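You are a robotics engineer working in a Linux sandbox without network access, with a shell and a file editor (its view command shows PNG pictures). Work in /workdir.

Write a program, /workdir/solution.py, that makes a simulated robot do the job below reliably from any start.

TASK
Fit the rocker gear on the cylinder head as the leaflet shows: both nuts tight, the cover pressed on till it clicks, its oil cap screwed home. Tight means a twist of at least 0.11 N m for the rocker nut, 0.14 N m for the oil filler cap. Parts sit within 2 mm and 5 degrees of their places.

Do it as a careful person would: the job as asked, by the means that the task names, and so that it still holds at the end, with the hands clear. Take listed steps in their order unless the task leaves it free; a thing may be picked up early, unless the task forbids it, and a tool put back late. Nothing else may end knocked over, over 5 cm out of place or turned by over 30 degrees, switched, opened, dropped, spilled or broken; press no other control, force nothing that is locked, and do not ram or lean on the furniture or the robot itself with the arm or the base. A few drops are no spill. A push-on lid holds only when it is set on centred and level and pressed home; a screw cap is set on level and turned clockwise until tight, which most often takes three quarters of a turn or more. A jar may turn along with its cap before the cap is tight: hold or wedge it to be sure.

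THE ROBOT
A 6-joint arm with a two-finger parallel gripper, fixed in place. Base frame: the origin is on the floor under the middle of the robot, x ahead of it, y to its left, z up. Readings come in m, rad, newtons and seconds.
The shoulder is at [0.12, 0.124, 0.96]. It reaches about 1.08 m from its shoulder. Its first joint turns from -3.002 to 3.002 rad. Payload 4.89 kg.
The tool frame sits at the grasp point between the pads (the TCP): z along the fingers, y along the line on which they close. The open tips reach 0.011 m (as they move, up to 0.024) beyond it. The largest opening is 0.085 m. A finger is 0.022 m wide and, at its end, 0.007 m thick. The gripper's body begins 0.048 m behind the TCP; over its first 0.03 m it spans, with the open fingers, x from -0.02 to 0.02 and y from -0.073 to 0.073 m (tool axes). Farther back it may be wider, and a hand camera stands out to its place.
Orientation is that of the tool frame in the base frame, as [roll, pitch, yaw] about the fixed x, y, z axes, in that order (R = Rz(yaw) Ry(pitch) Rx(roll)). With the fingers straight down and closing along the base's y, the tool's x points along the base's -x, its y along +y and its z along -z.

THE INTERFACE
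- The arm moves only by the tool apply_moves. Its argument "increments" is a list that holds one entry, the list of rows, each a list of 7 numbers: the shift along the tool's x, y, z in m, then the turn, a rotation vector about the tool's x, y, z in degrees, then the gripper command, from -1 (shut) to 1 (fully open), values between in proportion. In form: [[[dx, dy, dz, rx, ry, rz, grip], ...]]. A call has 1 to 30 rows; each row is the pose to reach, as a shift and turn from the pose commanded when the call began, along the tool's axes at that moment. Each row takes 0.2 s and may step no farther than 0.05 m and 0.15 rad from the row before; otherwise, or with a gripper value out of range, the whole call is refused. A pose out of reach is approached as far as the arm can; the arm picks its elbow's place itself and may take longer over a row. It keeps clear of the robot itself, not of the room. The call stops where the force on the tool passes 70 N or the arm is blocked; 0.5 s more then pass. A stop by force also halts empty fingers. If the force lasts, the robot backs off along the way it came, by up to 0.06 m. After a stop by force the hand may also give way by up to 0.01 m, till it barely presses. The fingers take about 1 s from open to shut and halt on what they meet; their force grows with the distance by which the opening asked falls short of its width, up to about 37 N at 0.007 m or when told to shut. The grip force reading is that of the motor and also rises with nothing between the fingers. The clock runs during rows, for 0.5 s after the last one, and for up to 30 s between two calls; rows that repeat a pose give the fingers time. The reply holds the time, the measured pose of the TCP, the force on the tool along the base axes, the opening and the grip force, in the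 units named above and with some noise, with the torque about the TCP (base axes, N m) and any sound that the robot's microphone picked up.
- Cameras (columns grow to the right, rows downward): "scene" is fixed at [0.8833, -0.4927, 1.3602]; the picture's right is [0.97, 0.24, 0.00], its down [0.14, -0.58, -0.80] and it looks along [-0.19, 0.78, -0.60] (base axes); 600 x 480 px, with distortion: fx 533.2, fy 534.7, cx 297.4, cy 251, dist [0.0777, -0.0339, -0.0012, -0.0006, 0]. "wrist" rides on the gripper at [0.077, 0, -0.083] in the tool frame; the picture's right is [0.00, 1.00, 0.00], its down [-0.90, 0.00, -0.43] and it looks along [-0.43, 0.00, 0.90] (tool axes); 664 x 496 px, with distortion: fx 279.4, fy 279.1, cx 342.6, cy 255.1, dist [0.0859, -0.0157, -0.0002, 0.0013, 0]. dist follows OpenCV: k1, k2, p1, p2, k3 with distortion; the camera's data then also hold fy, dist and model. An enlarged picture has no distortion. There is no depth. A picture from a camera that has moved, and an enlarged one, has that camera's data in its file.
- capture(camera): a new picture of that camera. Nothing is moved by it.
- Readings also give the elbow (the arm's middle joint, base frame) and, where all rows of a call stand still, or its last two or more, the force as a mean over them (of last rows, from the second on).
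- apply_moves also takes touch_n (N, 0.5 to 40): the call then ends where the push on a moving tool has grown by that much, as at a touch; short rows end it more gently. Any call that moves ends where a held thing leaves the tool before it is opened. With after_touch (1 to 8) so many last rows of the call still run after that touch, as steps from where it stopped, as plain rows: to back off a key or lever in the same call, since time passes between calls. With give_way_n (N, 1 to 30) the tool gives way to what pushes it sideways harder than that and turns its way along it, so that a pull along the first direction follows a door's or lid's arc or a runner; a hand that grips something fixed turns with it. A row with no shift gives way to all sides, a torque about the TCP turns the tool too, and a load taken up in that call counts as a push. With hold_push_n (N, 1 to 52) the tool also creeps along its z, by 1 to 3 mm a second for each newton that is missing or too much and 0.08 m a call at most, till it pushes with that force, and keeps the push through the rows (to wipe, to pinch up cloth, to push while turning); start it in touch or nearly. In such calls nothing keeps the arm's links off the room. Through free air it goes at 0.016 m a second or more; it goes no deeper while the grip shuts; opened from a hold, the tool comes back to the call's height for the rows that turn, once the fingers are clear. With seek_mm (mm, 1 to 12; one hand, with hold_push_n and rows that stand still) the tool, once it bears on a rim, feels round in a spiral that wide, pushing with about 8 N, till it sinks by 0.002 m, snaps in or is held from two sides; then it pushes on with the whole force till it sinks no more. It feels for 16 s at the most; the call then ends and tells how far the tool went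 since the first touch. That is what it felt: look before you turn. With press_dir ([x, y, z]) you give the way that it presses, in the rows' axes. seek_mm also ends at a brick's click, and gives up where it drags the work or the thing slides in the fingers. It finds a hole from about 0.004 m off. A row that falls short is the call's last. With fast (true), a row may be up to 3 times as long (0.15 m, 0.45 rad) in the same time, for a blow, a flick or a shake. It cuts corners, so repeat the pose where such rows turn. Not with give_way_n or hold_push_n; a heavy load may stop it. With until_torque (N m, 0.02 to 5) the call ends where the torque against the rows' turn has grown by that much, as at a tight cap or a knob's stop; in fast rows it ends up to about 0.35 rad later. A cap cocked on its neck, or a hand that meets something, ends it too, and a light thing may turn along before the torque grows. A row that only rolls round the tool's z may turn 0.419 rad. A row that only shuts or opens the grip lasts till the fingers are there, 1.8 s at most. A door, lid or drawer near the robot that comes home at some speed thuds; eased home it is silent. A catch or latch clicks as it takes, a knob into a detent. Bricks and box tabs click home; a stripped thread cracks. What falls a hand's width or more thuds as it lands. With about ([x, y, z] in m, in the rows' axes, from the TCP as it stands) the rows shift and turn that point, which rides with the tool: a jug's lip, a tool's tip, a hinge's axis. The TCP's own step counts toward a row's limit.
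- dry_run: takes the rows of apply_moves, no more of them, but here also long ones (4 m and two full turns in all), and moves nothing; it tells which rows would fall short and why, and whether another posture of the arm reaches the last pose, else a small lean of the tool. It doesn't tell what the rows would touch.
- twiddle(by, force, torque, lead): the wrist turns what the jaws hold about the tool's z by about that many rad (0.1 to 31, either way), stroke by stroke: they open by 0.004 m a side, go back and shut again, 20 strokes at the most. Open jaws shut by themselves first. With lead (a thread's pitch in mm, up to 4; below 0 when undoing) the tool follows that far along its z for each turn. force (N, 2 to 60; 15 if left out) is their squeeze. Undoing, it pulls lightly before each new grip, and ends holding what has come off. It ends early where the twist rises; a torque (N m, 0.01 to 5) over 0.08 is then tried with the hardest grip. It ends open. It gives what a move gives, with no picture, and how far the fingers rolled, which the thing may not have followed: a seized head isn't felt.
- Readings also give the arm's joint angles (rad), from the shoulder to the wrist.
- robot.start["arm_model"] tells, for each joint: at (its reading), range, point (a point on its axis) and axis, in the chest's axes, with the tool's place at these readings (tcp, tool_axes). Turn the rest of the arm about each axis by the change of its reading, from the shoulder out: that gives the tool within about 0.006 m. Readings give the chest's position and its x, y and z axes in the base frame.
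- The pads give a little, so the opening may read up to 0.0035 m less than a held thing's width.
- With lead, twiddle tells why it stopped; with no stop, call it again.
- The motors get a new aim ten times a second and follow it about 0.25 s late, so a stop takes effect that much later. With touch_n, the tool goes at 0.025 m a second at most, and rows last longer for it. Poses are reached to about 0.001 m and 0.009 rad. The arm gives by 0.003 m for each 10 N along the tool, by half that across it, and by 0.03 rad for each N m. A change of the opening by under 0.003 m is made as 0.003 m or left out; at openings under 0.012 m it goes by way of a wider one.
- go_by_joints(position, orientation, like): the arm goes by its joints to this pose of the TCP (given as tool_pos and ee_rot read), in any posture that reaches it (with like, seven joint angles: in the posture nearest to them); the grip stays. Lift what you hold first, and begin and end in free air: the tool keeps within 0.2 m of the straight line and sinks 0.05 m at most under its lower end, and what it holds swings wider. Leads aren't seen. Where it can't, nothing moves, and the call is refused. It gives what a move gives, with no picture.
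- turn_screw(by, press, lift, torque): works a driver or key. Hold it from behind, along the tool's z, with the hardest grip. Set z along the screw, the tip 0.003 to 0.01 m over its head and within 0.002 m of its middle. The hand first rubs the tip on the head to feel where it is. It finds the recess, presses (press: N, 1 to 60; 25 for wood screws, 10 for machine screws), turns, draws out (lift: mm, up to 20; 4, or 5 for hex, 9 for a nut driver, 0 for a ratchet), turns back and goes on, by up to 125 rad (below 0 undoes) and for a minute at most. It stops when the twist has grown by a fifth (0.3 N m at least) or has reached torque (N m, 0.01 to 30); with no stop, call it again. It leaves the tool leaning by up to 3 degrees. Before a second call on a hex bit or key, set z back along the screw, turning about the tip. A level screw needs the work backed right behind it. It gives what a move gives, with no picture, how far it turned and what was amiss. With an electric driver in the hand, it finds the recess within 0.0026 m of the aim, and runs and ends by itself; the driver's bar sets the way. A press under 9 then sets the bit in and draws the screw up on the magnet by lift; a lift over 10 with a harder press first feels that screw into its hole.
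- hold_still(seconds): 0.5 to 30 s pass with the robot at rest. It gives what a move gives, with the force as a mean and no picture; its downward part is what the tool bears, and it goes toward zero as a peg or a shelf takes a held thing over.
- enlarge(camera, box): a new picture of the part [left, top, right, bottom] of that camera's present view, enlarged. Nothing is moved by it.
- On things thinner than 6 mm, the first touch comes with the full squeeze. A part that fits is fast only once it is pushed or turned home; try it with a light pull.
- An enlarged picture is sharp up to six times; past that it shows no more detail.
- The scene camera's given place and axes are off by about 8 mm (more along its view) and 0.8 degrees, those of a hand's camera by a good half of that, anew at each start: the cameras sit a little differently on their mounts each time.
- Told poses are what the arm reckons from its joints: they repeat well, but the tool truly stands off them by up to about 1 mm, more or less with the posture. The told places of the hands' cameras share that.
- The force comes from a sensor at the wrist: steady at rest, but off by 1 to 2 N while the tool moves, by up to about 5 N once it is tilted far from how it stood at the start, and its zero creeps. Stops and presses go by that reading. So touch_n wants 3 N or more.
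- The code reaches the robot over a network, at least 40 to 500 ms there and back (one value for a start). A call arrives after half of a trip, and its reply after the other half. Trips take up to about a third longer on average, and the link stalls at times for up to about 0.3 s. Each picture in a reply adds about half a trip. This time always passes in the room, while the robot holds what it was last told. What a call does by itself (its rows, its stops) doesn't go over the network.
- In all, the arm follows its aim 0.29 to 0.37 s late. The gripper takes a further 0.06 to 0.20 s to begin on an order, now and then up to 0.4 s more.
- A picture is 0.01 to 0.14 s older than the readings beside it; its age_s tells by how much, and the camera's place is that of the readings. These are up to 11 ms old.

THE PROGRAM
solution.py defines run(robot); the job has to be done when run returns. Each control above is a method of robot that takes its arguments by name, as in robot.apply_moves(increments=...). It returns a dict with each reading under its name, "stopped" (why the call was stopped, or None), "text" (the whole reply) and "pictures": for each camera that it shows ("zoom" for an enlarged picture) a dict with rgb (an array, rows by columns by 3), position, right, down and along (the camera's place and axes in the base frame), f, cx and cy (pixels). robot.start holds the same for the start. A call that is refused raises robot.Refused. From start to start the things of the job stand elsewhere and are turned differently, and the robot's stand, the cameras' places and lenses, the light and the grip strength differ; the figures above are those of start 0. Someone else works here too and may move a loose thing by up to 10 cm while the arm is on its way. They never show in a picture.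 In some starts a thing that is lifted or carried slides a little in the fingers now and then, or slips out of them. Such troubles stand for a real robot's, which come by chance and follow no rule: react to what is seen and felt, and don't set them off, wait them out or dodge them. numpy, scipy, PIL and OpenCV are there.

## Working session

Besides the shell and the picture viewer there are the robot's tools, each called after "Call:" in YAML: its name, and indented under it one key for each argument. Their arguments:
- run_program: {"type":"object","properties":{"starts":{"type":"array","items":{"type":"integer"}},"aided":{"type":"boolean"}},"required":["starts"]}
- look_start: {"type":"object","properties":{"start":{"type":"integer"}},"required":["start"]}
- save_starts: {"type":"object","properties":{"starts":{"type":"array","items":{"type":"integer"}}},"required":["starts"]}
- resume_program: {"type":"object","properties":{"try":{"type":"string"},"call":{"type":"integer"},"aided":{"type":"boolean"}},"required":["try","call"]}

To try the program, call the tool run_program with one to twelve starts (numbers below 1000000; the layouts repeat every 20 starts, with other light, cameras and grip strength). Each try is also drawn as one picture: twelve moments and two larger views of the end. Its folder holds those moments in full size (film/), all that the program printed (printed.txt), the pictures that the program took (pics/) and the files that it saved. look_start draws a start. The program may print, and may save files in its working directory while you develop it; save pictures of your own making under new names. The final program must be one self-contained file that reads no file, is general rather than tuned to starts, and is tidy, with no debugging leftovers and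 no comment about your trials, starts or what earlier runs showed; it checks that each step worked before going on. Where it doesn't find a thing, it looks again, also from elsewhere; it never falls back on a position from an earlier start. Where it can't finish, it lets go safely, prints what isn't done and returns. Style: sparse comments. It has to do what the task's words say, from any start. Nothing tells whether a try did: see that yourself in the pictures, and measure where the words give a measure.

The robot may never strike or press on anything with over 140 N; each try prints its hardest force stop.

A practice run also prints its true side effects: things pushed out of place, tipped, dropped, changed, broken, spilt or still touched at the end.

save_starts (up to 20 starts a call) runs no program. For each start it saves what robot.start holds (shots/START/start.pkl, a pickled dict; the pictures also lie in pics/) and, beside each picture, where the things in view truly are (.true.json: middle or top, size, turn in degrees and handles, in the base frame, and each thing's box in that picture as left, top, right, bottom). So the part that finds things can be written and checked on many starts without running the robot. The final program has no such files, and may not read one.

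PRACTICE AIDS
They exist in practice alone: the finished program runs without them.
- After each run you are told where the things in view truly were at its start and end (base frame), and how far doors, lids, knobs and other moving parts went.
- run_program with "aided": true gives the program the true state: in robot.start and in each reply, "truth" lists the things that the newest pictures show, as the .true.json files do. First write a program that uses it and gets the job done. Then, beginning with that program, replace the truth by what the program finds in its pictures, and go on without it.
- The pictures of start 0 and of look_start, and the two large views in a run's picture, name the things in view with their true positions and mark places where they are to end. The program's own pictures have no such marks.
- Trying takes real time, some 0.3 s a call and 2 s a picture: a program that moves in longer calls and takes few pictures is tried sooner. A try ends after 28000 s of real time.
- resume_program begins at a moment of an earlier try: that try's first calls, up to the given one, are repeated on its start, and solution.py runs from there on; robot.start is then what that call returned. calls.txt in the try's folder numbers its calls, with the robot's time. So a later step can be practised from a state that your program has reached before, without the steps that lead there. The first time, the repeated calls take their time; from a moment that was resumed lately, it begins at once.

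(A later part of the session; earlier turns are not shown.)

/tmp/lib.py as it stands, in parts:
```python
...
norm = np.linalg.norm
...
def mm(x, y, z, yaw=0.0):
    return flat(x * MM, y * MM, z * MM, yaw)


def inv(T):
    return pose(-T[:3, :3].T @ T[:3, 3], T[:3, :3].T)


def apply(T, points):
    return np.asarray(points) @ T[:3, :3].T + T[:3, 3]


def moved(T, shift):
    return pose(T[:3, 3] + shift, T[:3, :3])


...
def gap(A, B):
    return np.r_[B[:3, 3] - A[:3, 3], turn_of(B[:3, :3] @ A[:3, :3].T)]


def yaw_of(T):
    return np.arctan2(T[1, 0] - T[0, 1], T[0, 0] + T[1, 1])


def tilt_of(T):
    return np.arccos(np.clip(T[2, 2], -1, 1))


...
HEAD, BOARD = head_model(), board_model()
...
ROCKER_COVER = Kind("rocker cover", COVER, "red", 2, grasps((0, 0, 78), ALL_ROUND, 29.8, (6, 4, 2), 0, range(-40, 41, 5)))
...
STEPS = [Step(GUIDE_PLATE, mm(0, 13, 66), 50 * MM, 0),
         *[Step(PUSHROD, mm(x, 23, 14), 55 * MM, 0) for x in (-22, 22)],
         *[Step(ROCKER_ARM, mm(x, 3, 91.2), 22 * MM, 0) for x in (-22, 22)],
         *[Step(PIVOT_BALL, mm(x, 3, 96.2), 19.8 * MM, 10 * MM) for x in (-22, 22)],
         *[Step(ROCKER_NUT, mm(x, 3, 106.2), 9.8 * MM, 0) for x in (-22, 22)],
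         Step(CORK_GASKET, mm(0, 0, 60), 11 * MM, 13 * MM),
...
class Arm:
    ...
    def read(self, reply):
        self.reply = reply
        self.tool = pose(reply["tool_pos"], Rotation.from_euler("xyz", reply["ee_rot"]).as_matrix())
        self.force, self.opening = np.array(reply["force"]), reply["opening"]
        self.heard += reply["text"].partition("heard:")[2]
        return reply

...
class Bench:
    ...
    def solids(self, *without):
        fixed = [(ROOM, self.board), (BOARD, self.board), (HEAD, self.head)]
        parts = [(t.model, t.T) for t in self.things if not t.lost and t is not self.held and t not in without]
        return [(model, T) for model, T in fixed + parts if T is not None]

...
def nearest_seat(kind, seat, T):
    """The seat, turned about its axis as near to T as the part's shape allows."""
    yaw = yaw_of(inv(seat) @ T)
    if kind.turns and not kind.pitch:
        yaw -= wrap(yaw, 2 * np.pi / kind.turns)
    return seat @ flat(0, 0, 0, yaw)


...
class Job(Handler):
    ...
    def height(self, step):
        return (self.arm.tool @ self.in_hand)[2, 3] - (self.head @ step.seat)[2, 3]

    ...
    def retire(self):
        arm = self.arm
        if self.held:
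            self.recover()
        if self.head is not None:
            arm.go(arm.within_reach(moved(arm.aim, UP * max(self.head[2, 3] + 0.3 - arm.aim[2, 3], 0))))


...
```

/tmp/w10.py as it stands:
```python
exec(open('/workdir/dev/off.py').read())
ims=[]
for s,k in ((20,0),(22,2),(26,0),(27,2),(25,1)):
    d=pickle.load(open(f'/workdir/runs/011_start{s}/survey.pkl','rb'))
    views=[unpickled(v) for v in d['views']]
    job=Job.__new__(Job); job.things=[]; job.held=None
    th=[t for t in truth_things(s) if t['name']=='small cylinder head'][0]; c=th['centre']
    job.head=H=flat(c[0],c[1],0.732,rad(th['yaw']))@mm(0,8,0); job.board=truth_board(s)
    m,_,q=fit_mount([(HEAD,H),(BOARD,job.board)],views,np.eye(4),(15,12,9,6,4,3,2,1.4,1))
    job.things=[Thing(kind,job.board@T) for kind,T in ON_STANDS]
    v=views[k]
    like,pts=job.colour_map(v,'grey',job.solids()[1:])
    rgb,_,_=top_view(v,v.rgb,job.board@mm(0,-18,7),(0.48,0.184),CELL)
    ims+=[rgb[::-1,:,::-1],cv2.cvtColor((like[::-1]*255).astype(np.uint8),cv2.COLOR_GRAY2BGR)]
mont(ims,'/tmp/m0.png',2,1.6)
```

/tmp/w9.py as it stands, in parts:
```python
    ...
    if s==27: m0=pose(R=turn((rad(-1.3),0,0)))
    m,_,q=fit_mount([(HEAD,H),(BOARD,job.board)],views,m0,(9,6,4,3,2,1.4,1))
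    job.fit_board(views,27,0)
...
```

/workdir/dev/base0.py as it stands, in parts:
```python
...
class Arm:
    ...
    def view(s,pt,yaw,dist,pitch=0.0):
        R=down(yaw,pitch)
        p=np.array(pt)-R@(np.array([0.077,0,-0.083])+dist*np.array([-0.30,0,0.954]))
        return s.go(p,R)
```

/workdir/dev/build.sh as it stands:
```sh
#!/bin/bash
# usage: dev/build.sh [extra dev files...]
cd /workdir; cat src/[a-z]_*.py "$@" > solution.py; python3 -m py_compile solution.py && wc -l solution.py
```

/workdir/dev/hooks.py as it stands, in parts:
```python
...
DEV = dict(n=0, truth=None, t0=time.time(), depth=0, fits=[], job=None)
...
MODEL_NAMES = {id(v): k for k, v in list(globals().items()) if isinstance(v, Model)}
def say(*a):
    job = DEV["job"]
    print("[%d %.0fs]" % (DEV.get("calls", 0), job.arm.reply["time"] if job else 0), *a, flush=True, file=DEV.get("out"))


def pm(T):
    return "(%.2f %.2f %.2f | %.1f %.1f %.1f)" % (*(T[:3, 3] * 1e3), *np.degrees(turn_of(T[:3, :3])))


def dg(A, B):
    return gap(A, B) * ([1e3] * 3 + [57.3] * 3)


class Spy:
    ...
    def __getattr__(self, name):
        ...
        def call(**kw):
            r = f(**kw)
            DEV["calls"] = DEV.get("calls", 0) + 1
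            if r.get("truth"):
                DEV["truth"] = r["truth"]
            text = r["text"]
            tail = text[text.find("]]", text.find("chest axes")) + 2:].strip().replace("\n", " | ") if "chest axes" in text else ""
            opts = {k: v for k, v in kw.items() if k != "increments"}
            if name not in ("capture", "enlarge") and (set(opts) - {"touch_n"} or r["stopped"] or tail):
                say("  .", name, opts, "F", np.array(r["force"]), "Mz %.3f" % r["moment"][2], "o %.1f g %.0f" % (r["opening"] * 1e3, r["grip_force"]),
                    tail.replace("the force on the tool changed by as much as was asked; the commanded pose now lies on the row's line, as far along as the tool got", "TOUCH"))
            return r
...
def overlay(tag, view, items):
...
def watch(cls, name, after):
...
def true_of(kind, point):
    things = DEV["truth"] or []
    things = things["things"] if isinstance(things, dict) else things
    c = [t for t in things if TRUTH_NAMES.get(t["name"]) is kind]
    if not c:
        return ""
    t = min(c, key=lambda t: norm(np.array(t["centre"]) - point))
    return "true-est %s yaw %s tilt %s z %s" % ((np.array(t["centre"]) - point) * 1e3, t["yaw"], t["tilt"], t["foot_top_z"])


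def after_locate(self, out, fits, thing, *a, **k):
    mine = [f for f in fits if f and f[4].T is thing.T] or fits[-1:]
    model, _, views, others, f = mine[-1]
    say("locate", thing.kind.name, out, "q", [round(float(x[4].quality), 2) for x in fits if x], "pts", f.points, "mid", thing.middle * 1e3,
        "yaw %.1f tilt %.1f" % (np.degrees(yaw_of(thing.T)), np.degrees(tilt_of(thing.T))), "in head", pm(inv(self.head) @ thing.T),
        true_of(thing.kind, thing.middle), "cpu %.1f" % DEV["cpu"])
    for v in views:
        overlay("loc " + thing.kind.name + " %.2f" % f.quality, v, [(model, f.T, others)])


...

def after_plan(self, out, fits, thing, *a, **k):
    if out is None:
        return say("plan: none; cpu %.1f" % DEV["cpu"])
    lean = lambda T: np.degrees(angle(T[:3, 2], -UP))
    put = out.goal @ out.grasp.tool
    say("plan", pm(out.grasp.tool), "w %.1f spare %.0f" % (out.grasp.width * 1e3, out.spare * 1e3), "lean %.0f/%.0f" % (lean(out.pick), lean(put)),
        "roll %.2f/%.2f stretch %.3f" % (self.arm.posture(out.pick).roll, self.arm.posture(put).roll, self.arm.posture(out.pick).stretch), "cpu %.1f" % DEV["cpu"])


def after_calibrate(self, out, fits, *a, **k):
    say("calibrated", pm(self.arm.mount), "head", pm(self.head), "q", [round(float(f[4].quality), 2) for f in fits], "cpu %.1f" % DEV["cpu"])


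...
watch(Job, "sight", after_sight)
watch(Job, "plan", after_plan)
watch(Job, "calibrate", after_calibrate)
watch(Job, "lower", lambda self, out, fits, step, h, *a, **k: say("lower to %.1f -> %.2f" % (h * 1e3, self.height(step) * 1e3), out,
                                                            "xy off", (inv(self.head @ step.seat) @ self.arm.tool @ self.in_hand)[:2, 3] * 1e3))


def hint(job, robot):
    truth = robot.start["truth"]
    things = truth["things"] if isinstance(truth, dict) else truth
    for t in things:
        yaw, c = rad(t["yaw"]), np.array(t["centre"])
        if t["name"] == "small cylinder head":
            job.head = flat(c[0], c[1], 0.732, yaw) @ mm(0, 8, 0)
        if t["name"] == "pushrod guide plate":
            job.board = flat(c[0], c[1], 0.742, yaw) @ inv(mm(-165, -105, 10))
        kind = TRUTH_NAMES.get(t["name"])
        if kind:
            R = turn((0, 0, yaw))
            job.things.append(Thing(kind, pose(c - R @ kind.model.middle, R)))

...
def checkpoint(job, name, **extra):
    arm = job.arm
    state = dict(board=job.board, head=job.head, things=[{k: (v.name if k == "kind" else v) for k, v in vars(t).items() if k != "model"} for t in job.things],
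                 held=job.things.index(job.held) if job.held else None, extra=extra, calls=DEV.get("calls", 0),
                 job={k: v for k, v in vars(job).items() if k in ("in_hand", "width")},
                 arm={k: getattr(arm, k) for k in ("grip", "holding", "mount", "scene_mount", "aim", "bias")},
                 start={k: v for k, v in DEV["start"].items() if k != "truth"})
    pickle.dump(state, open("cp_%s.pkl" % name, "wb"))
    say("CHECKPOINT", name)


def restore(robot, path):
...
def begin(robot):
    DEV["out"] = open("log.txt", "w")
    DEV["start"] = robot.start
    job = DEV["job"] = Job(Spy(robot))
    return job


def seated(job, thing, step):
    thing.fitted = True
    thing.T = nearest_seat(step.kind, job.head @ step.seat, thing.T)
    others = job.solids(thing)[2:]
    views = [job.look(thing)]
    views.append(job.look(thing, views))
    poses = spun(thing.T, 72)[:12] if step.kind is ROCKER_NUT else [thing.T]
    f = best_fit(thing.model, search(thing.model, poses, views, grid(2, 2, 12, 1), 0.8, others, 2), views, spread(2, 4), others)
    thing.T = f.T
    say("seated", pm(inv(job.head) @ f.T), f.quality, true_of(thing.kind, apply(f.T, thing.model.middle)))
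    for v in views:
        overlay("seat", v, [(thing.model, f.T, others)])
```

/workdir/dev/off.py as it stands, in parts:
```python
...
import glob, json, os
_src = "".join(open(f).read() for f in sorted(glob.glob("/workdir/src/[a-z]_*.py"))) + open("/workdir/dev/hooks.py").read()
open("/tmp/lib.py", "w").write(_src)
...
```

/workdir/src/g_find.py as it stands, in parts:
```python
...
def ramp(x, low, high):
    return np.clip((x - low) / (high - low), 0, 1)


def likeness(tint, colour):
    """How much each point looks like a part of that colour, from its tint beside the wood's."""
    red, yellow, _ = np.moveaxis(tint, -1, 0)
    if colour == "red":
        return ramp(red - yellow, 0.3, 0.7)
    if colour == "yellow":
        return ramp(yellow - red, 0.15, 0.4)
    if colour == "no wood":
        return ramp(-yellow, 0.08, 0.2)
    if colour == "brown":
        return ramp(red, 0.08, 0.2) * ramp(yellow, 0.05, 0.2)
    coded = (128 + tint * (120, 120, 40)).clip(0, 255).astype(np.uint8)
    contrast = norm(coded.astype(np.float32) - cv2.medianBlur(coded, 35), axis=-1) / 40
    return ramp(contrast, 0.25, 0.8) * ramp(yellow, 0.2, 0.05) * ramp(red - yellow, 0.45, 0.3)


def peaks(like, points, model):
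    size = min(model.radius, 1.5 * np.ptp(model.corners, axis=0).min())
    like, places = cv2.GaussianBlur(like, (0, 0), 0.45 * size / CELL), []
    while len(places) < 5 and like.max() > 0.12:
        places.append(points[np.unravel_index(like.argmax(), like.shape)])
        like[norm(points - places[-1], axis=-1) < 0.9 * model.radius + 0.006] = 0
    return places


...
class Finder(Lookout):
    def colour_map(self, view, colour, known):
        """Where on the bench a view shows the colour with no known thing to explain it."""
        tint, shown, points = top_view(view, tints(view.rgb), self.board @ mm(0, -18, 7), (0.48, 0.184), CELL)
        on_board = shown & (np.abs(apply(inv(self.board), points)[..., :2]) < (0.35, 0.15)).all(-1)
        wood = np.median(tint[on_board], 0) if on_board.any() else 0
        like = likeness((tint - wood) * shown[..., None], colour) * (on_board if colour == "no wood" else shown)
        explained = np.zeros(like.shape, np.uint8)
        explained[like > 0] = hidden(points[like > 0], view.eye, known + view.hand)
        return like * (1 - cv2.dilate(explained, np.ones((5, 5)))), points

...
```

View /tmp/m0.png

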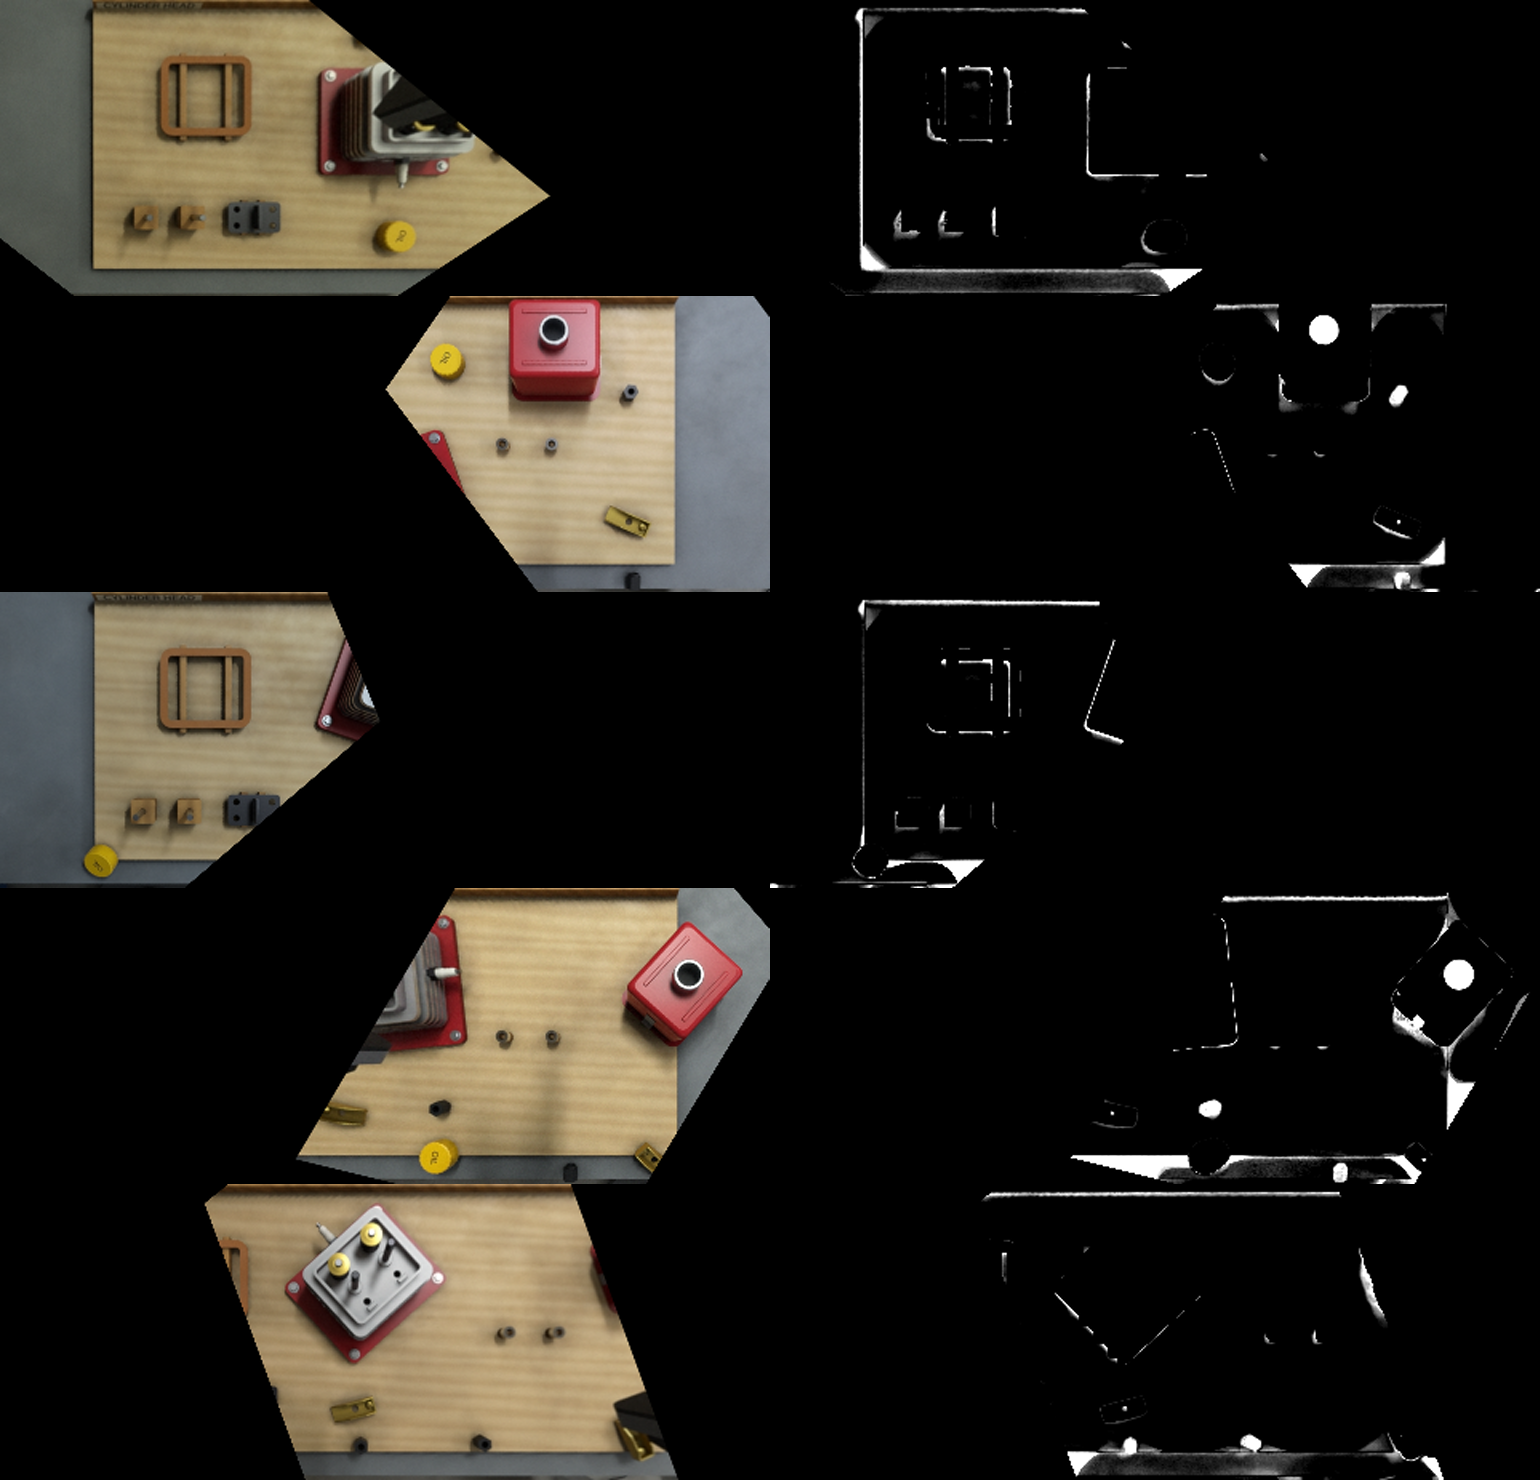

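```bash
cd /workdir; python3 - <<'EOF'
p='src/g_find.py'; s=open(p).read()
old=s[s.index("def likeness"):s.index("def peaks")]
new='''def likeness(tint, colour, beyond):
    """How much each cell looks like a part of that colour, from its tint beside the wood's and from
    how far beyond the board's edge it lies."""
    red, yellow, _ = np.moveaxis(tint, -1, 0)
    if colour == "red":
        return ramp(red - yellow, 0.3, 0.7)
    if colour == "yellow":
        return ramp(yellow - red, 0.15, 0.4)
    if colour == "brown":
        return ramp(red, 0.08, 0.2) * ramp(yellow, 0.05, 0.2)
    if colour == "no wood":
        return ramp(-yellow, 0.08, 0.2) * (beyond < -0.02)
    table = np.median(tint[beyond > 0.008], 0) if (beyond > 0.008).any() else 0
    contrast = np.fmin(np.where(beyond < 0.005, norm(tint * (3, 3, 0.6), axis=-1), 1),
                       np.where(beyond > -0.005, norm((tint - table) * (3, 3, 1.1), axis=-1), 1))
    return ramp(contrast, 0.2, 0.7) * ramp(yellow, 0.2, 0.05) * ramp(red - yellow, 0.45, 0.3)


'''
s=s.replace(old,new)
old=s[s.index("        on_board = shown &"):s.index("        explained = np.zeros")]
new='''        below = view.eye + (points - view.eye) * (view.eye[2] - self.board[2, 3]) / (view.eye[2] - points[0, 0, 2])
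        beyond = (np.abs(apply(inv(self.board), below)) - BOARD.solids[0].most)[..., :2].max(-1)
        beyond[~shown] = np.nan
        wood = np.median(tint[beyond < -0.02], 0) if (beyond < -0.02).any() else 0
        like = (likeness(tint - wood, colour, beyond) * shown).astype(np.float32)
'''
s=s.replace(old,new)
s=s.replace("self.board @ mm(0, -18, 7), (0.48, 0.184)","self.board @ mm(0, -18, 7), (0.48, 0.18)")
open(p,'w').write(s)
EOF
sed -i 's/(0.48,0.184)/(0.48,0.18)/' /tmp/w10.py; python3 /tmp/w10.py
sed -i 's/(9,6,4,3,2,1.4,1))/(15,12,9,6,4,3,2,1.4,1))/; s/    if s==27: m0.*//' /tmp/w9.py; python3 /tmp/w9.py | cut -c1-130 | grep -v "cover\|mount"
```

```text
   oil cap 1.66 [0.74, 0.57, 0.52] tilt 4 yaw 0 true-est [ 0.15 -1.4  -0.19] yaw -159.0 tilt 0 
   rocker arm 1.19 [1.07] tilt 17 yaw 9 true-est [-0.52  0.2  -1.41] yaw 10.0 tilt 17
   rocker arm 1.07 [0.59] tilt 4 yaw 52 true-est [-1.69  0.3  -0.33] yaw 53.0 tilt 0 
   rocker nut 1.60 [1.37, 0.7, 0.69, 0.69] tilt 1 yaw 0 true-est [ 0.1   0.67 -0.4 ] yaw 59.0 tilt 0 
   rocker nut 1.37 [0.7, 0.69, 0.69, 0.69] tilt 3 yaw 13 true-est [-0.62  0.35 -0.51] yaw 14.0 tilt 0 
   22.8s
   oil cap 1.71 [0.6, 0.6, 0.59, 0.58] tilt 32 yaw -2 true-est [-0.03 -0.34  0.34] yaw 2.0 tilt 30
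   rocker arm 1.73 [1.55, 0.97, 0.8] tilt 2 yaw 124 true-est [0.14 0.13 0.4 ] yaw 124.0 tilt 0 
   rocker arm 1.55 [0.79, 0.74] tilt 25 yaw 3 true-est [-0.68  0.12 -2.04] yaw 5.0 tilt 5 
   rocker nut 1.67 [1.4, 0.86, 0.78, 0.7] tilt 2 yaw 21 true-est [-1.24 -0.99 -0.44] yaw 141.0 tilt 0 
   rocker nut 1.40 [0.86, 0.78, 0.7, 0.58] tilt 1 yaw 1 true-est [-0.11  0.   -0.43] yaw 121.0 tilt 0 
   27.4s
   oil cap 1.77 [0.78, 0.72, 0.64, 0.62] tilt 2 yaw 1 true-est [-1.6  -0.97 -0.32] yaw -164.0 tilt 0 
   rocker arm 1.44 [1.43, 1.15, 1.07, 0.88] tilt 8 yaw -0 true-est [ 0.2  -1.17 -0.19] yaw 4.0 tilt 0 
   rocker arm 1.43 [0.73] tilt 3 yaw -156 true-est [ 0.64 -0.27 -0.14] yaw -158.0 tilt 0 
   rocker nut 1.66 [1.07, 0.98, 0.97, 0.87] tilt 2 yaw 10 true-est [-0.93 -0.7  -0.45] yaw 70.0 tilt 0 
   rocker nut 1.07 [0.97, 0.87, 0.8, 0.77] tilt 89 yaw -47 true-est [ 0.01  0.04 -0.04] yaw -47.0 tilt 90
   25.8s
   oil cap 1.67 [0.8, 0.7, 0.67, 0.67] tilt 2 yaw 0 true-est [-0.01 -0.12 -0.36] yaw -56.0 tilt 0 
   rocker arm 1.54 [1.46, 1.41, 1.05, 1.0] tilt 0 yaw 47 true-est [ 0.02  0.05 -0.13] yaw 47.0 tilt 0 
   rocker arm 1.46 [0.83, 0.83] tilt 1 yaw -165 true-est [-0.84 -0.85 -0.1 ] yaw -164.0 tilt 0 
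   rocker nut 1.76 [1.62, 0.73, 0.64, 0.59] tilt 2 yaw -3 true-est [-0.8  -0.06 -0.04] yaw 58.0 tilt 0 
   rocker nut 1.62 [0.73, 0.64, 0.59, 0.58] tilt 1 yaw 41 true-est [-0.36  0.86 -0.27] yaw -21.0 tilt 0 
   24.8s
   oil cap 1.73 [0.68, 0.66, 0.62, 0.62] tilt 32 yaw -0 true-est [-1.48  0.76  0.12] yaw -107.0 tilt 31 
   rocker arm 1.57 [1.39, 1.3, 1.25, 1.25] tilt 3 yaw -123 true-est [-1.99  0.5  -0.41] yaw -123.0 tilt 0 
   rocker arm 1.39 [0.89, 0.85] tilt 1 yaw 145 true-est [-0.48 -0.47 -0.3 ] yaw 149.0 tilt 0 
   rocker nut 1.47 [1.36, 0.9, 0.8, 0.65] tilt 4 yaw 46 true-est [-1.5   0.54 -0.49] yaw -76.0 tilt 0 
   rocker nut 1.36 [0.9, 0.8, 0.74, 0.65] tilt 2 yaw 45 true-est [-1.04  0.4  -0.5 ] yaw 164.0 tilt 0 
   28.8s
   oil cap 1.76 [0.67, 0.64, 0.63, 0.57] tilt 2 yaw -0 true-est [-1.46 -0.58 -0.46] yaw 120.0 tilt 0 
   rocker arm 1.51 [1.45, 0.91, 0.89, 0.8] tilt 3 yaw -119 true-est [-0.25  0.17 -0.17] yaw -120.0 tilt 0 
   rocker arm 1.45 [0.84, 0.77] tilt 3 yaw 159 true-est [-0.12  0.65 -0.25] yaw 160.0 tilt 0 
   rocker nut 1.53 [1.53, 1.36, 0.87, 0.87] tilt 2 yaw 48 true-est [ 0.47  0.48 -0.45] yaw -14.0 tilt 0 
   rocker nut 1.53 [0.87, 0.87, 0.74, 0.69] tilt 2 yaw 46 true-est [ 0.51  0.82 -0.44] yaw -73.0 tilt 0 
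   40.7s
   oil cap 1.57 [0.74, 0.73, 0.7, 0.63] tilt 7 yaw -0 true-est [-5.02 -0.31 -3.59] yaw 83.0 tilt 28 
   rocker arm 1.64 [1.48, 1.44, 0.74, 0.73] tilt 6 yaw 36 true-est [-1.41  0.61 -0.38] yaw 36.0 tilt 0 
   rocker arm 1.48 [1.0] tilt 2 yaw 19 true-est [-1.53  1.08 -0.34] yaw 19.0 tilt 0 
   rocker nut 1.68 [1.62, 0.86, 0.72, 0.66] tilt 2 yaw 31 true-est [-0.4  -0.03 -0.43] yaw -31.0 tilt 0 
   rocker nut 1.62 [0.86, 0.72, 0.66, 0.57] tilt 1 yaw -2 true-est [-1.03  0.74 -0.55] yaw -61.0 tilt 0 
   31.6s
   oil cap 1.76 [0.77, 0.66, 0.59, 0.57] tilt 3 yaw -2 true-est [ 1.02  0.12 -0.37] yaw 80.0 tilt 0 
   rocker arm 1.45 [1.15] tilt 4 yaw -103 true-est [ 0.76 -0.52 -0.49] yaw -102.0 tilt 0 
   rocker arm 1.15 [0.77, 0.73] tilt 16 yaw -134 true-est [ 2.58  0.09 -0.48] yaw -137.0 tilt 19 
   rocker nut 1.68 [0.88, 0.6] tilt 2 yaw 28 true-est [ 1.03  0.3  -0.39] yaw 147.0 tilt 0 
   rocker nut 0.88 [0.6] tilt 89 yaw 179 true-est [ 0.9   0.84 -0.01] yaw -3.0 tilt 90
   30.0s
   oil cap 1.73 [0.68, 0.54, 0.52] tilt 36 yaw 3 true-est [ 0.34  0.56 -1.16] yaw -88.0 tilt 34 
   rocker arm 1.57 [1.55, 0.78] tilt 3 yaw -83 true-est [-0.05  1.33 -0.35] yaw -81.0 tilt 0 
   rocker arm 1.55 [1.03] tilt 1 yaw 104 true-est [ 0.7   0.03 -0.15] yaw 103.0 tilt 0 
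   rocker nut 1.62 [1.57, 0.9, 0.83, 0.77] tilt 1 yaw 1 true-est [ 0.31  0.23 -0.41] yaw -58.0 tilt 0 
   rocker nut 1.57 [0.9, 0.83, 0.77, 0.75] tilt 2 yaw 38 true-est [-0.07  0.51 -0.45] yaw -135.0 tilt 0 
   44.4s
   oil cap 1.71 [0.86, 0.79, 0.7, 0.65] tilt 1 yaw 0 true-est [ 0.09 -1.45 -0.3 ] yaw -131.0 tilt 0 
   rocker arm 1.36 [1.33, 0.85, 0.64] tilt 2 yaw 0 true-est [-1.36 -0.9   0.18] yaw 0.0 tilt 0 
   rocker arm 1.33 [] tilt 0 yaw -171 true-est [-0.66  0.53 -0.07] yaw -174.0 tilt 0 
   rocker nut 1.70 [1.58, 1.03, 1.02, 0.88] tilt 2 yaw 35 true-est [-1.3  -0.95 -0.23] yaw 93.0 tilt 0 
   rocker nut 1.58 [1.03, 1.02, 0.88, 0.88] tilt 1 yaw 13 true-est [-0.31 -0.53 -0.21] yaw 73.0 tilt 0 
   34.3s
```

View /tmp/m0.png

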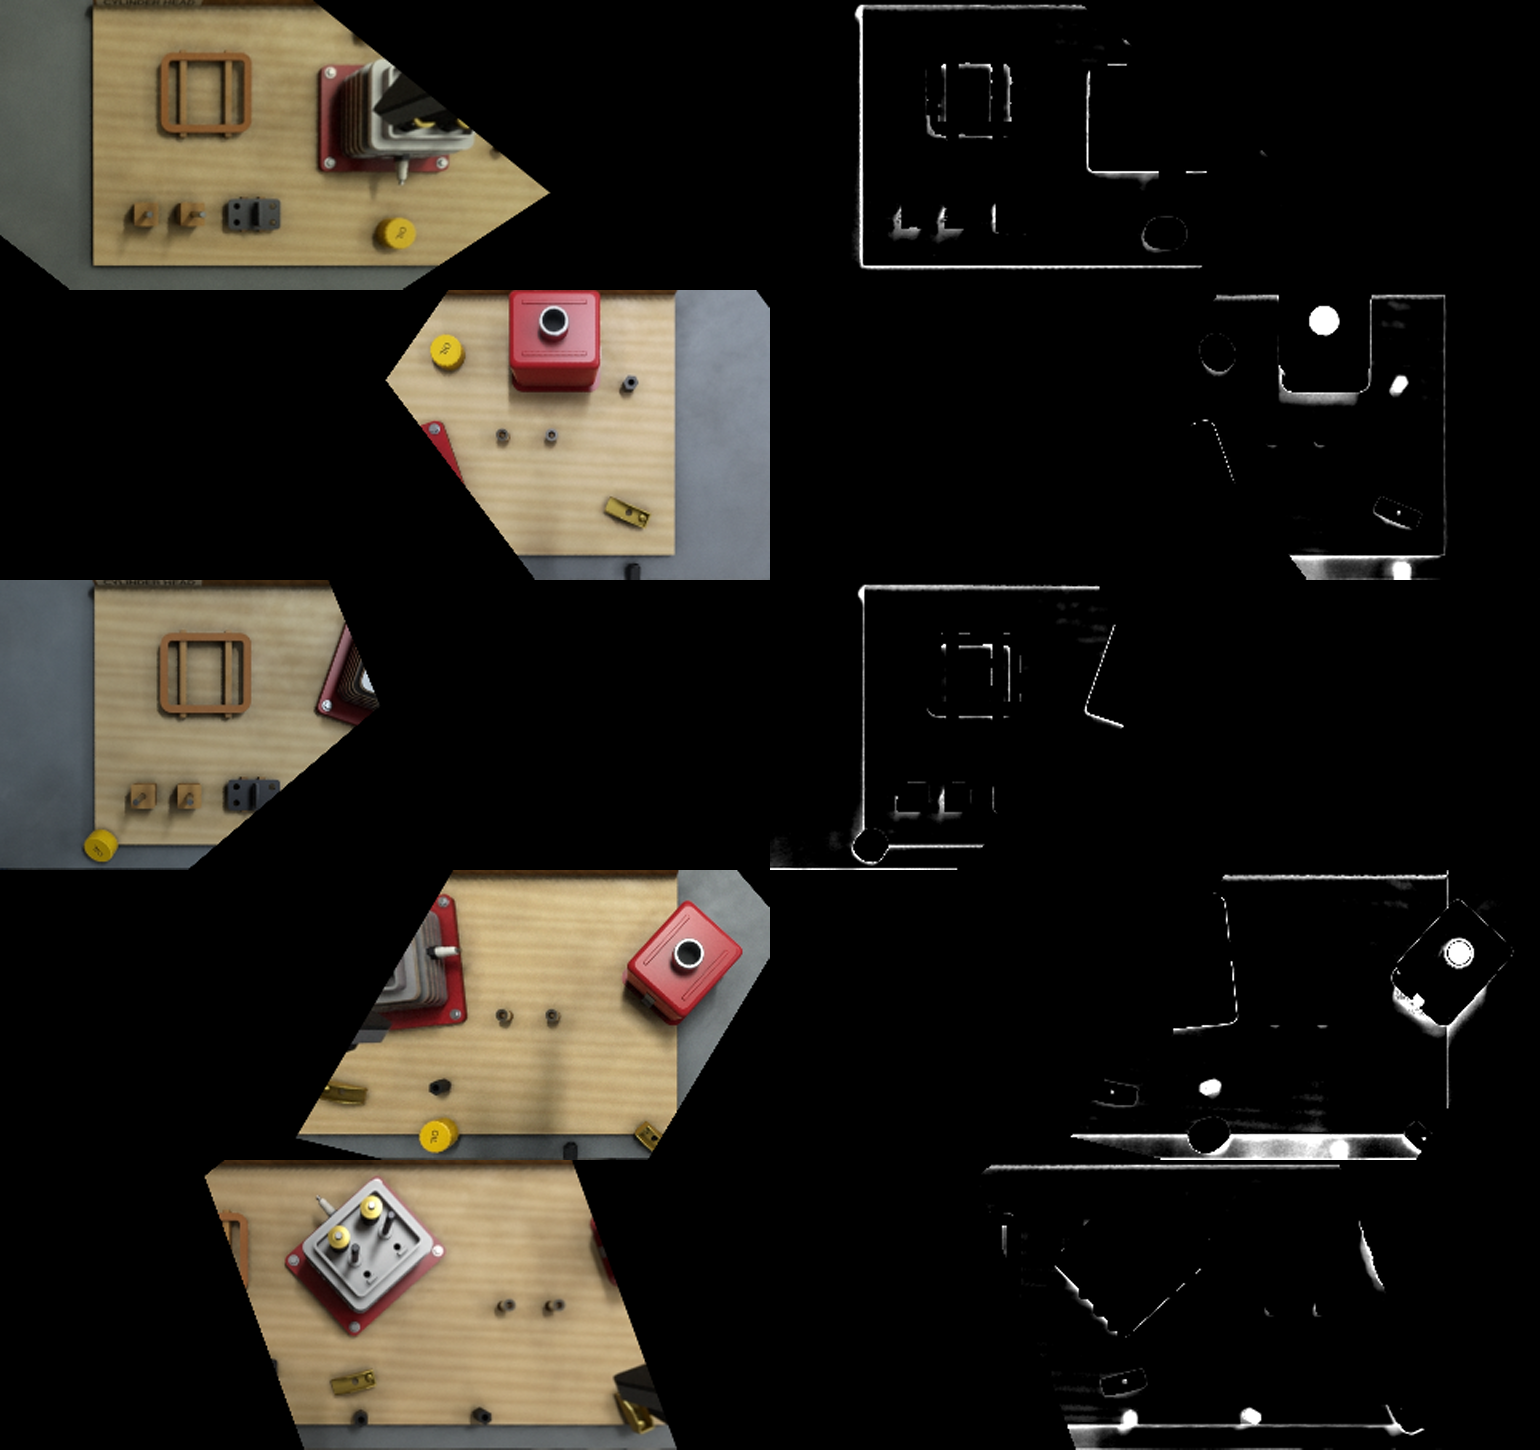

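```bash
cd /workdir; python3 - <<'EOF'
p='src/g_find.py'; s=open(p).read()
s=s.replace('''    table = np.median(tint[beyond > 0.008], 0) if (beyond > 0.008).any() else 0
''','''    weight = (beyond > 0.006).astype(np.float32)
    for _ in range(2):
        table = cv2.blur(tint * weight[..., None], (35, 35)) / (cv2.blur(weight, (35, 35))[..., None] + 1e-6)
        weight *= np.exp(-(norm(tint - table, axis=-1) / 0.2) ** 2)
''')
open(p,'w').write(s)

p='dev/hooks.py'; s=open(p).read()
old=s[s.index("def after_locate"):s.index("def after_plan")]
new='''def qs(fits):
    return " ".join("%.2f" % x[4].quality for x in fits if x)


def after_locate(self, out, fits, thing, *a, **k):
    mine = [f for f in fits if f and f[4].T is thing.T] or fits[-1:]
    model, _, views, others, f = mine[-1]
    say("locate", thing.kind.name, out, "q %.2f [%s]" % (f.quality, qs(fits)), "pts", f.points, "on board", pm(inv(self.board) @ f.T),
        "yaw %.1f tilt %.1f" % (np.degrees(yaw_of(f.T)), np.degrees(tilt_of(f.T))), true_of(thing.kind, apply(f.T, model.middle)), "cpu %.1f" % DEV["cpu"])
    for v in views:
        overlay("loc " + thing.kind.name + " %.2f" % f.quality, v, [(model, f.T, others)])


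def after_sight(self, out, fits, *a, **k):
    model, T, views, others, f = fits[0]
    now = views[0].tool @ self.in_hand
    slid = norm(gap(now, f.T)) > 1e-6
    d = gap(T, now)
    d = np.r_[d[:3] @ views[0].tool[:3, :3] * 1e3, d[3:] @ views[0].tool[:3, :3] * 57.3]
    say("sight", "SLID" if slid else "", MODEL_NAMES[id(model)], "q [%s] n %d" % (qs(fits), f.points), "moved(tool)", d,
        "head %s" % dg(fits[-1][1], self.head)[[0, 1, 2, 5]] if fits[-1][0] is HEAD else "", true_of(self.held.kind, apply(now, model.middle)), "cpu %.1f" % DEV["cpu"])
    overlay("sight", views[0], [(model, now, ())] + ([(HEAD, self.head, fits[-1][3])] if fits[-1][0] is HEAD else []))


def after_seated(self, out, fits, thing, step):
    model, _, views, others, f = [f for f in fits if f and f[4].T is thing.T][-1]
    say("SEATED" if out else "NOT SEATED", thing.kind.name, "views", len(views), "q %.2f n %d" % (f.quality, f.points),
        "off", dg(nearest_seat(thing.kind, self.head @ step.seat, f.T), f.T), true_of(thing.kind, apply(f.T, model.middle)))
    for v in views:
        overlay("seat", v, [(model, f.T, others)])


def after_shows(self, out, fits, view, thing):
    f = fits[-1][4]
    DEV.setdefault("shows", []).append("%s %.2f/%d" % (thing.kind.name.split()[-1], f.quality, f.points))
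    if not out:
        say("NOT SHOWN", DEV["shows"][-1], true_of(thing.kind, thing.middle))
        overlay("notshown", view, [(thing.model, f.T, ())])


def after_recognise(self, out, fits, thing, views):
    say("recognise", thing.kind.name, " ".join("%.2f" % a for a, _ in out[:6]), out and pm(inv(self.board) @ out[0][1]),
        out and true_of(thing.kind, apply(out[0][1], thing.model.middle)), "cpu %.1f" % DEV["cpu"])


def after_pick(self, out, fits, thing, plan):
    say("picked o %.2f g %.0f" % (self.arm.opening * 1e3, self.arm.reply["grip_force"]), "in hand", pm(self.in_hand), "shows", DEV.pop("shows", []))


'''
s=s.replace(old,new)
s=s.replace('''watch(Job, "plan", after_plan)''','''watch(Job, "plan", after_plan)
watch(Job, "seated", after_seated)
watch(Job, "shows", after_shows)
watch(Job, "recognise", after_recognise)
watch(Job, "pick", after_pick)
watch(Job, "seek", lambda self, out, fits, thing: say("SEEK", thing.kind.name, out))
watch(Job, "catch_thread", lambda self, out, fits, step, free: say("catch_thread", out, "height %.2f" % (self.height(step) * 1e3)))
watch(Job, "tighten", lambda self, out, fits, step: say("tighten", out, "height %.2f" % (self.height(step) * 1e3)))
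watch(Job, "fit_board", lambda self, out, fits, *a: say("board", pm(self.board), qs(fits)))
watch(Job, "find_head", lambda self, out, fits, *a: say("head", self.head is not None and pm(self.head)))
_print = print


def print(*a, **k):
    if "file" not in k:
        say("PRINT", *a)
    _print(*a, **k)

''')
s=s.replace('''say("calibrated", pm(self.arm.mount), "head", pm(self.head), "q", [round(float(f[4].quality), 2) for f in fits], "cpu %.1f" % DEV["cpu"])''','''say("calibrated", out, pm(self.arm.mount), "head", pm(self.head), "q", " ".join("%.2f" % max(f[4].quality for f in fits if f[2][0] is v) for v in {id(f[2][0]): f[2][0] for f in fits}.values()), "cpu %.1f" % DEV["cpu"])''')
s=s.replace('''("grip", "holding", "mount", "scene_mount", "aim", "bias")''','''("grip", "holding", "mount", "aim", "bias")''')
s=s[:s.index("def seated(job")]
s=s.replace('''            if name not in ("capture", "enlarge") and (set(opts) - {"touch_n"} or r["stopped"] or tail):''','''            if name not in ("capture", "enlarge") and (set(opts) - {"touch_n"} or r["stopped"] or tail or abs(r["force"][2]) > 2.5 and DEV.get("loud")):''')
s=s.replace('''    return "true-est %s yaw %s tilt %s z %s" % ((np.array(t["centre"]) - point) * 1e3, t["yaw"], t["tilt"], t["foot_top_z"])''','''    return "true-est %s yaw %s tilt %s" % (((np.array(t["centre"]) - point) * 1e3).round(1), t["yaw"], t["tilt"])''')
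s+='''
_do = Job.do


def do(self, step):
    k = [s is step for s in STEPS].index(True)
    checkpoint(self, k, k=k)
    say("=====", k, step.kind.name)
    DEV["loud"] = bool(step.kind.pitch) or step.kind is ROCKER_COVER
    _do(self, step)


Job.do = do
_Job, _run = Job, run
RESUME = None


def run(robot):
    global Job, STEPS_ALL
    if RESUME:
        job, extra = restore(robot, RESUME)
        for step in STEPS[extra["k"]:extra["k"] + RESUME_STEPS]:
            job.do(step)
        return job.retire()
    job = begin(robot)
    Job = lambda robot: job
    try:
        _run(robot)
    except BaseException:
        import traceback
        say("CRASH", traceback.format_exc())
        raise
    finally:
        Job = _Job
    say("END real %.0f cpu %.0f" % (time.time() - DEV["t0"], time.process_time()))
'''
open(p,'w').write(s)
EOF
python3 /tmp/w9.py | cut -c1-130 | grep "nut" | head -16; dev/build.sh dev/hooks.py; df -h /workdir | tail -1; du -sh runs
```

```text
[0 0s] recognise rocker nut 1.60 1.47 1.37 0.75 0.69 0.62 (180.73 11.78 -0.07 | -1.2 0.5 45.0) true-est [ 0.1  0.7 -0.4] yaw 59.0 
[0 0s] PRINT    rocker nut 1.60 [1.37, 0.75, 0.69, 0.62] tilt 1 yaw 0 true-est [ 0.1  0.7 -0.4]
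   rocker nut 1.60 [1.37, 0.75, 0.69, 0.62] tilt 1 yaw 0 true-est [ 0.1  0.7 -0.4]
[0 0s] recognise rocker nut 1.37 0.75 0.69 0.62 0.61 0.59 (229.08 140.47 0.06 | 2.4 -1.5 58.2) true-est [-0.6  0.4 -0.5] yaw 14.0 
[0 0s] PRINT    rocker nut 1.37 [0.75, 0.69, 0.62, 0.61] tilt 3 yaw 13 true-est [-0.6  0.4 -0.5]
   rocker nut 1.37 [0.75, 0.69, 0.62, 0.61] tilt 3 yaw 13 true-est [-0.6  0.4 -0.5]
[0 0s] recognise rocker nut 1.67 1.60 1.48 0.72 0.71 0.58 (172.40 144.43 0.10 | 2.1 -1.0 111.0) true-est [-1.2 -1.  -0.4] yaw 141.
[0 0s] PRINT    rocker nut 1.67 [1.6, 0.72, 0.71, 0.58] tilt 2 yaw 21 true-est [-1.2 -1.  -0.4] 
   rocker nut 1.67 [1.6, 0.72, 0.71, 0.58] tilt 2 yaw 21 true-est [-1.2 -1.  -0.4] 
[0 0s] recognise rocker nut 1.60 0.72 0.71 0.58 0.52 (235.24 -160.15 0.07 | -0.3 0.7 91.1) true-est [-0.1 -0.  -0.4] yaw 121.0 til
[0 0s] PRINT    rocker nut 1.60 [0.72, 0.71, 0.58, 0.52] tilt 1 yaw 1 true-est [-0.1 -0.  -0.4] 
   rocker nut 1.60 [0.72, 0.71, 0.58, 0.52] tilt 1 yaw 1 true-est [-0.1 -0.  -0.4] 
[0 0s] recognise rocker nut 1.66 1.44 1.36 0.80 0.77 0.75 (307.65 44.32 -0.09 | 1.5 -2.0 55.3) true-est [-0.9 -0.7 -0.4] yaw 70.0 
[0 0s] PRINT    rocker nut 1.66 [1.44, 1.36, 0.8, 0.77] tilt 2 yaw 10 true-est [-0.9 -0.7 -0.4]
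   rocker nut 1.66 [1.44, 1.36, 0.8, 0.77] tilt 2 yaw 10 true-est [-0.9 -0.7 -0.4]
[0 0s] recognise rocker nut 1.44 1.36 0.80 0.77 0.75 0.72 (315.40 -183.19 -4.17 | 89.3 -1.4 -1.4) true-est [ 0.  0. -0.] yaw -47.0
1831 solution.py
/dev/vda        252G  2.0G   80G   3% /
500M	runs
```

Call:
run_program:
  starts: [40,42,45,47]
  aided: true

```text
start 40: the program did not end by itself; ended at 365 s after 154 calls; force stops 0; side effects: none; picture: runs/012_start40/film.png
truly, at the start (base frame, m): small cylinder head middle [0.701, 0.305, 0.79], turned -45.0 degrees; pushrod guide plate middle [0.506, 0.343, 0.751], turned -45.0 degrees; pushrod middle [0.41, 0.438, 0.772], turned -45.0 degrees; rocker arm middle [0.875, -0.051, 0.736], turned 10.0 degrees; rocker pivot ball middle [0.788, 0.18, 0.745], turned -45.0 degrees; pushrod middle [0.449, 0.4, 0.772], turned -45.0 degrees; rocker arm middle [0.781, 0.395, 0.74], turned 53.0 degrees; rocker pivot ball middle [0.831, 0.138, 0.745], turned -45.0 degrees; cork cover gasket middle [0.569, 0.491, 0.743], turned -45.0 degrees; rocker nut middle [0.833, 0.182, 0.741], turned 59.0 degrees; rocker nut middle [0.957, 0.238, 0.741], turned 14.0 degrees; rocker cover middle [0.965, 0.108, 0.774], turned 27.0 degrees; oil filler cap middle [0.614, 0.2, 0.74], turned -159.0 degrees; cylinder head board middle [0.697, 0.301, 0.741], turned -45.0 degrees
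truly, at the end (base frame, m): small cylinder head middle [0.701, 0.305, 0.79], turned -45.0 degrees; pushrod guide plate middle [0.717, 0.32, 0.807], turned -45.0 degrees; pushrod middle [0.41, 0.438, 0.772], turned -45.0 degrees; rocker arm middle [0.875, -0.051, 0.736], turned 10.0 degrees; rocker pivot ball middle [0.788, 0.18, 0.745], turned -45.0 degrees; pushrod middle [0.708, 0.342, 0.786], turned -36.0 degrees; rocker arm middle [0.781, 0.395, 0.74], turned 53.0 degrees; rocker pivot ball middle [0.831, 0.138, 0.745], turned -45.0 degrees; cork cover gasket middle [0.569, 0.491, 0.743], turned -45.0 degrees; rocker nut middle [0.833, 0.182, 0.741], turned 59.0 degrees; rocker nut middle [0.957, 0.238, 0.741], turned 14.0 degrees; rocker cover middle [0.965, 0.108, 0.774], turned 27.0 degrees; oil filler cap middle [0.614, 0.2, 0.74], turned -159.0 degrees; cylinder head board middle [0.697, 0.301, 0.741], turned -45.0 degrees; cylinder head leaflet middle [0.889, 0.544, 0.853], turned -44.0 degrees
there is no way to grip the pushrod; trying again
there is no way to grip the pushrod; trying again
there is no way to grip the pushrod; trying again

start 42: the program ran to its end; ended at 1550 s after 516 calls; force stops 0; side effects: none; picture: runs/012_start42/film.png
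truly, at the start (base frame, m): small cylinder head middle [0.645, 0.142, 0.79], turned -116.0 degrees; pushrod guide plate middle [0.506, 0.272, 0.751], turned -45.0 degrees; pushrod middle [0.41, 0.368, 0.772], turned -45.0 degrees; rocker arm middle [0.669, 0.343, 0.74], turned 4.0 degrees; rocker pivot ball middle [0.788, 0.11, 0.745], turned -45.0 degrees; pushrod middle [0.449, 0.329, 0.772], turned -45.0 degrees; rocker arm middle [0.83, -0.067, 0.74], turned -158.0 degrees; rocker pivot ball middle [0.831, 0.067, 0.745], turned -45.0 degrees; cork cover gasket middle [0.569, 0.421, 0.743], turned -45.0 degrees; rocker nut middle [0.943, 0.044, 0.741], turned 70.0 degrees; rocker nut middle [0.782, -0.128, 0.728], turned -47.0 degrees; rocker cover middle [0.909, 0.138, 0.774], turned -45.0 degrees; oil filler cap middle [0.812, 0.231, 0.74], turned -164.0 degrees
truly, at the end (base frame, m): small cylinder head middle [0.644, 0.142, 0.79], turned -116.0 degrees; pushrod guide plate middle [0.664, 0.132, 0.807], turned -116.0 degrees; pushrod middle [0.663, 0.108, 0.786], turned -99.0 degrees; rocker arm middle [0.663, 0.158, 0.832], turned -116.0 degrees; rocker arm middle [0.644, 0.118, 0.832], turned -116.0 degrees; rocker pivot ball middle [0.645, 0.117, 0.833], turned 36.0 degrees; cork cover gasket middle [0.569, 0.421, 0.743], turned -45.0 degrees; rocker nut middle [0.943, 0.044, 0.741], turned 70.0 degrees; rocker cover middle [0.909, 0.138, 0.774], turned -45.0 degrees; oil filler cap middle [0.812, 0.231, 0.74], turned -164.0 degrees; cylinder head board middle [0.696, 0.23, 0.741], turned -45.0 degrees
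the part left the fingers; trying again
the part left the fingers; trying again
the part left the fingers; trying again
there is no way to grip the rocker nut; trying again
there is no way to grip the rocker nut; trying again
there is no way to grip the rocker nut; trying again
Stopped: the rocker nut isn't to be found. Not fitted: rocker nut, rocker nut, gasket, rocker cover, oil cap.

start 45: the simulator could not run this start; take another

start 47: the simulator could not run this start; take another
```

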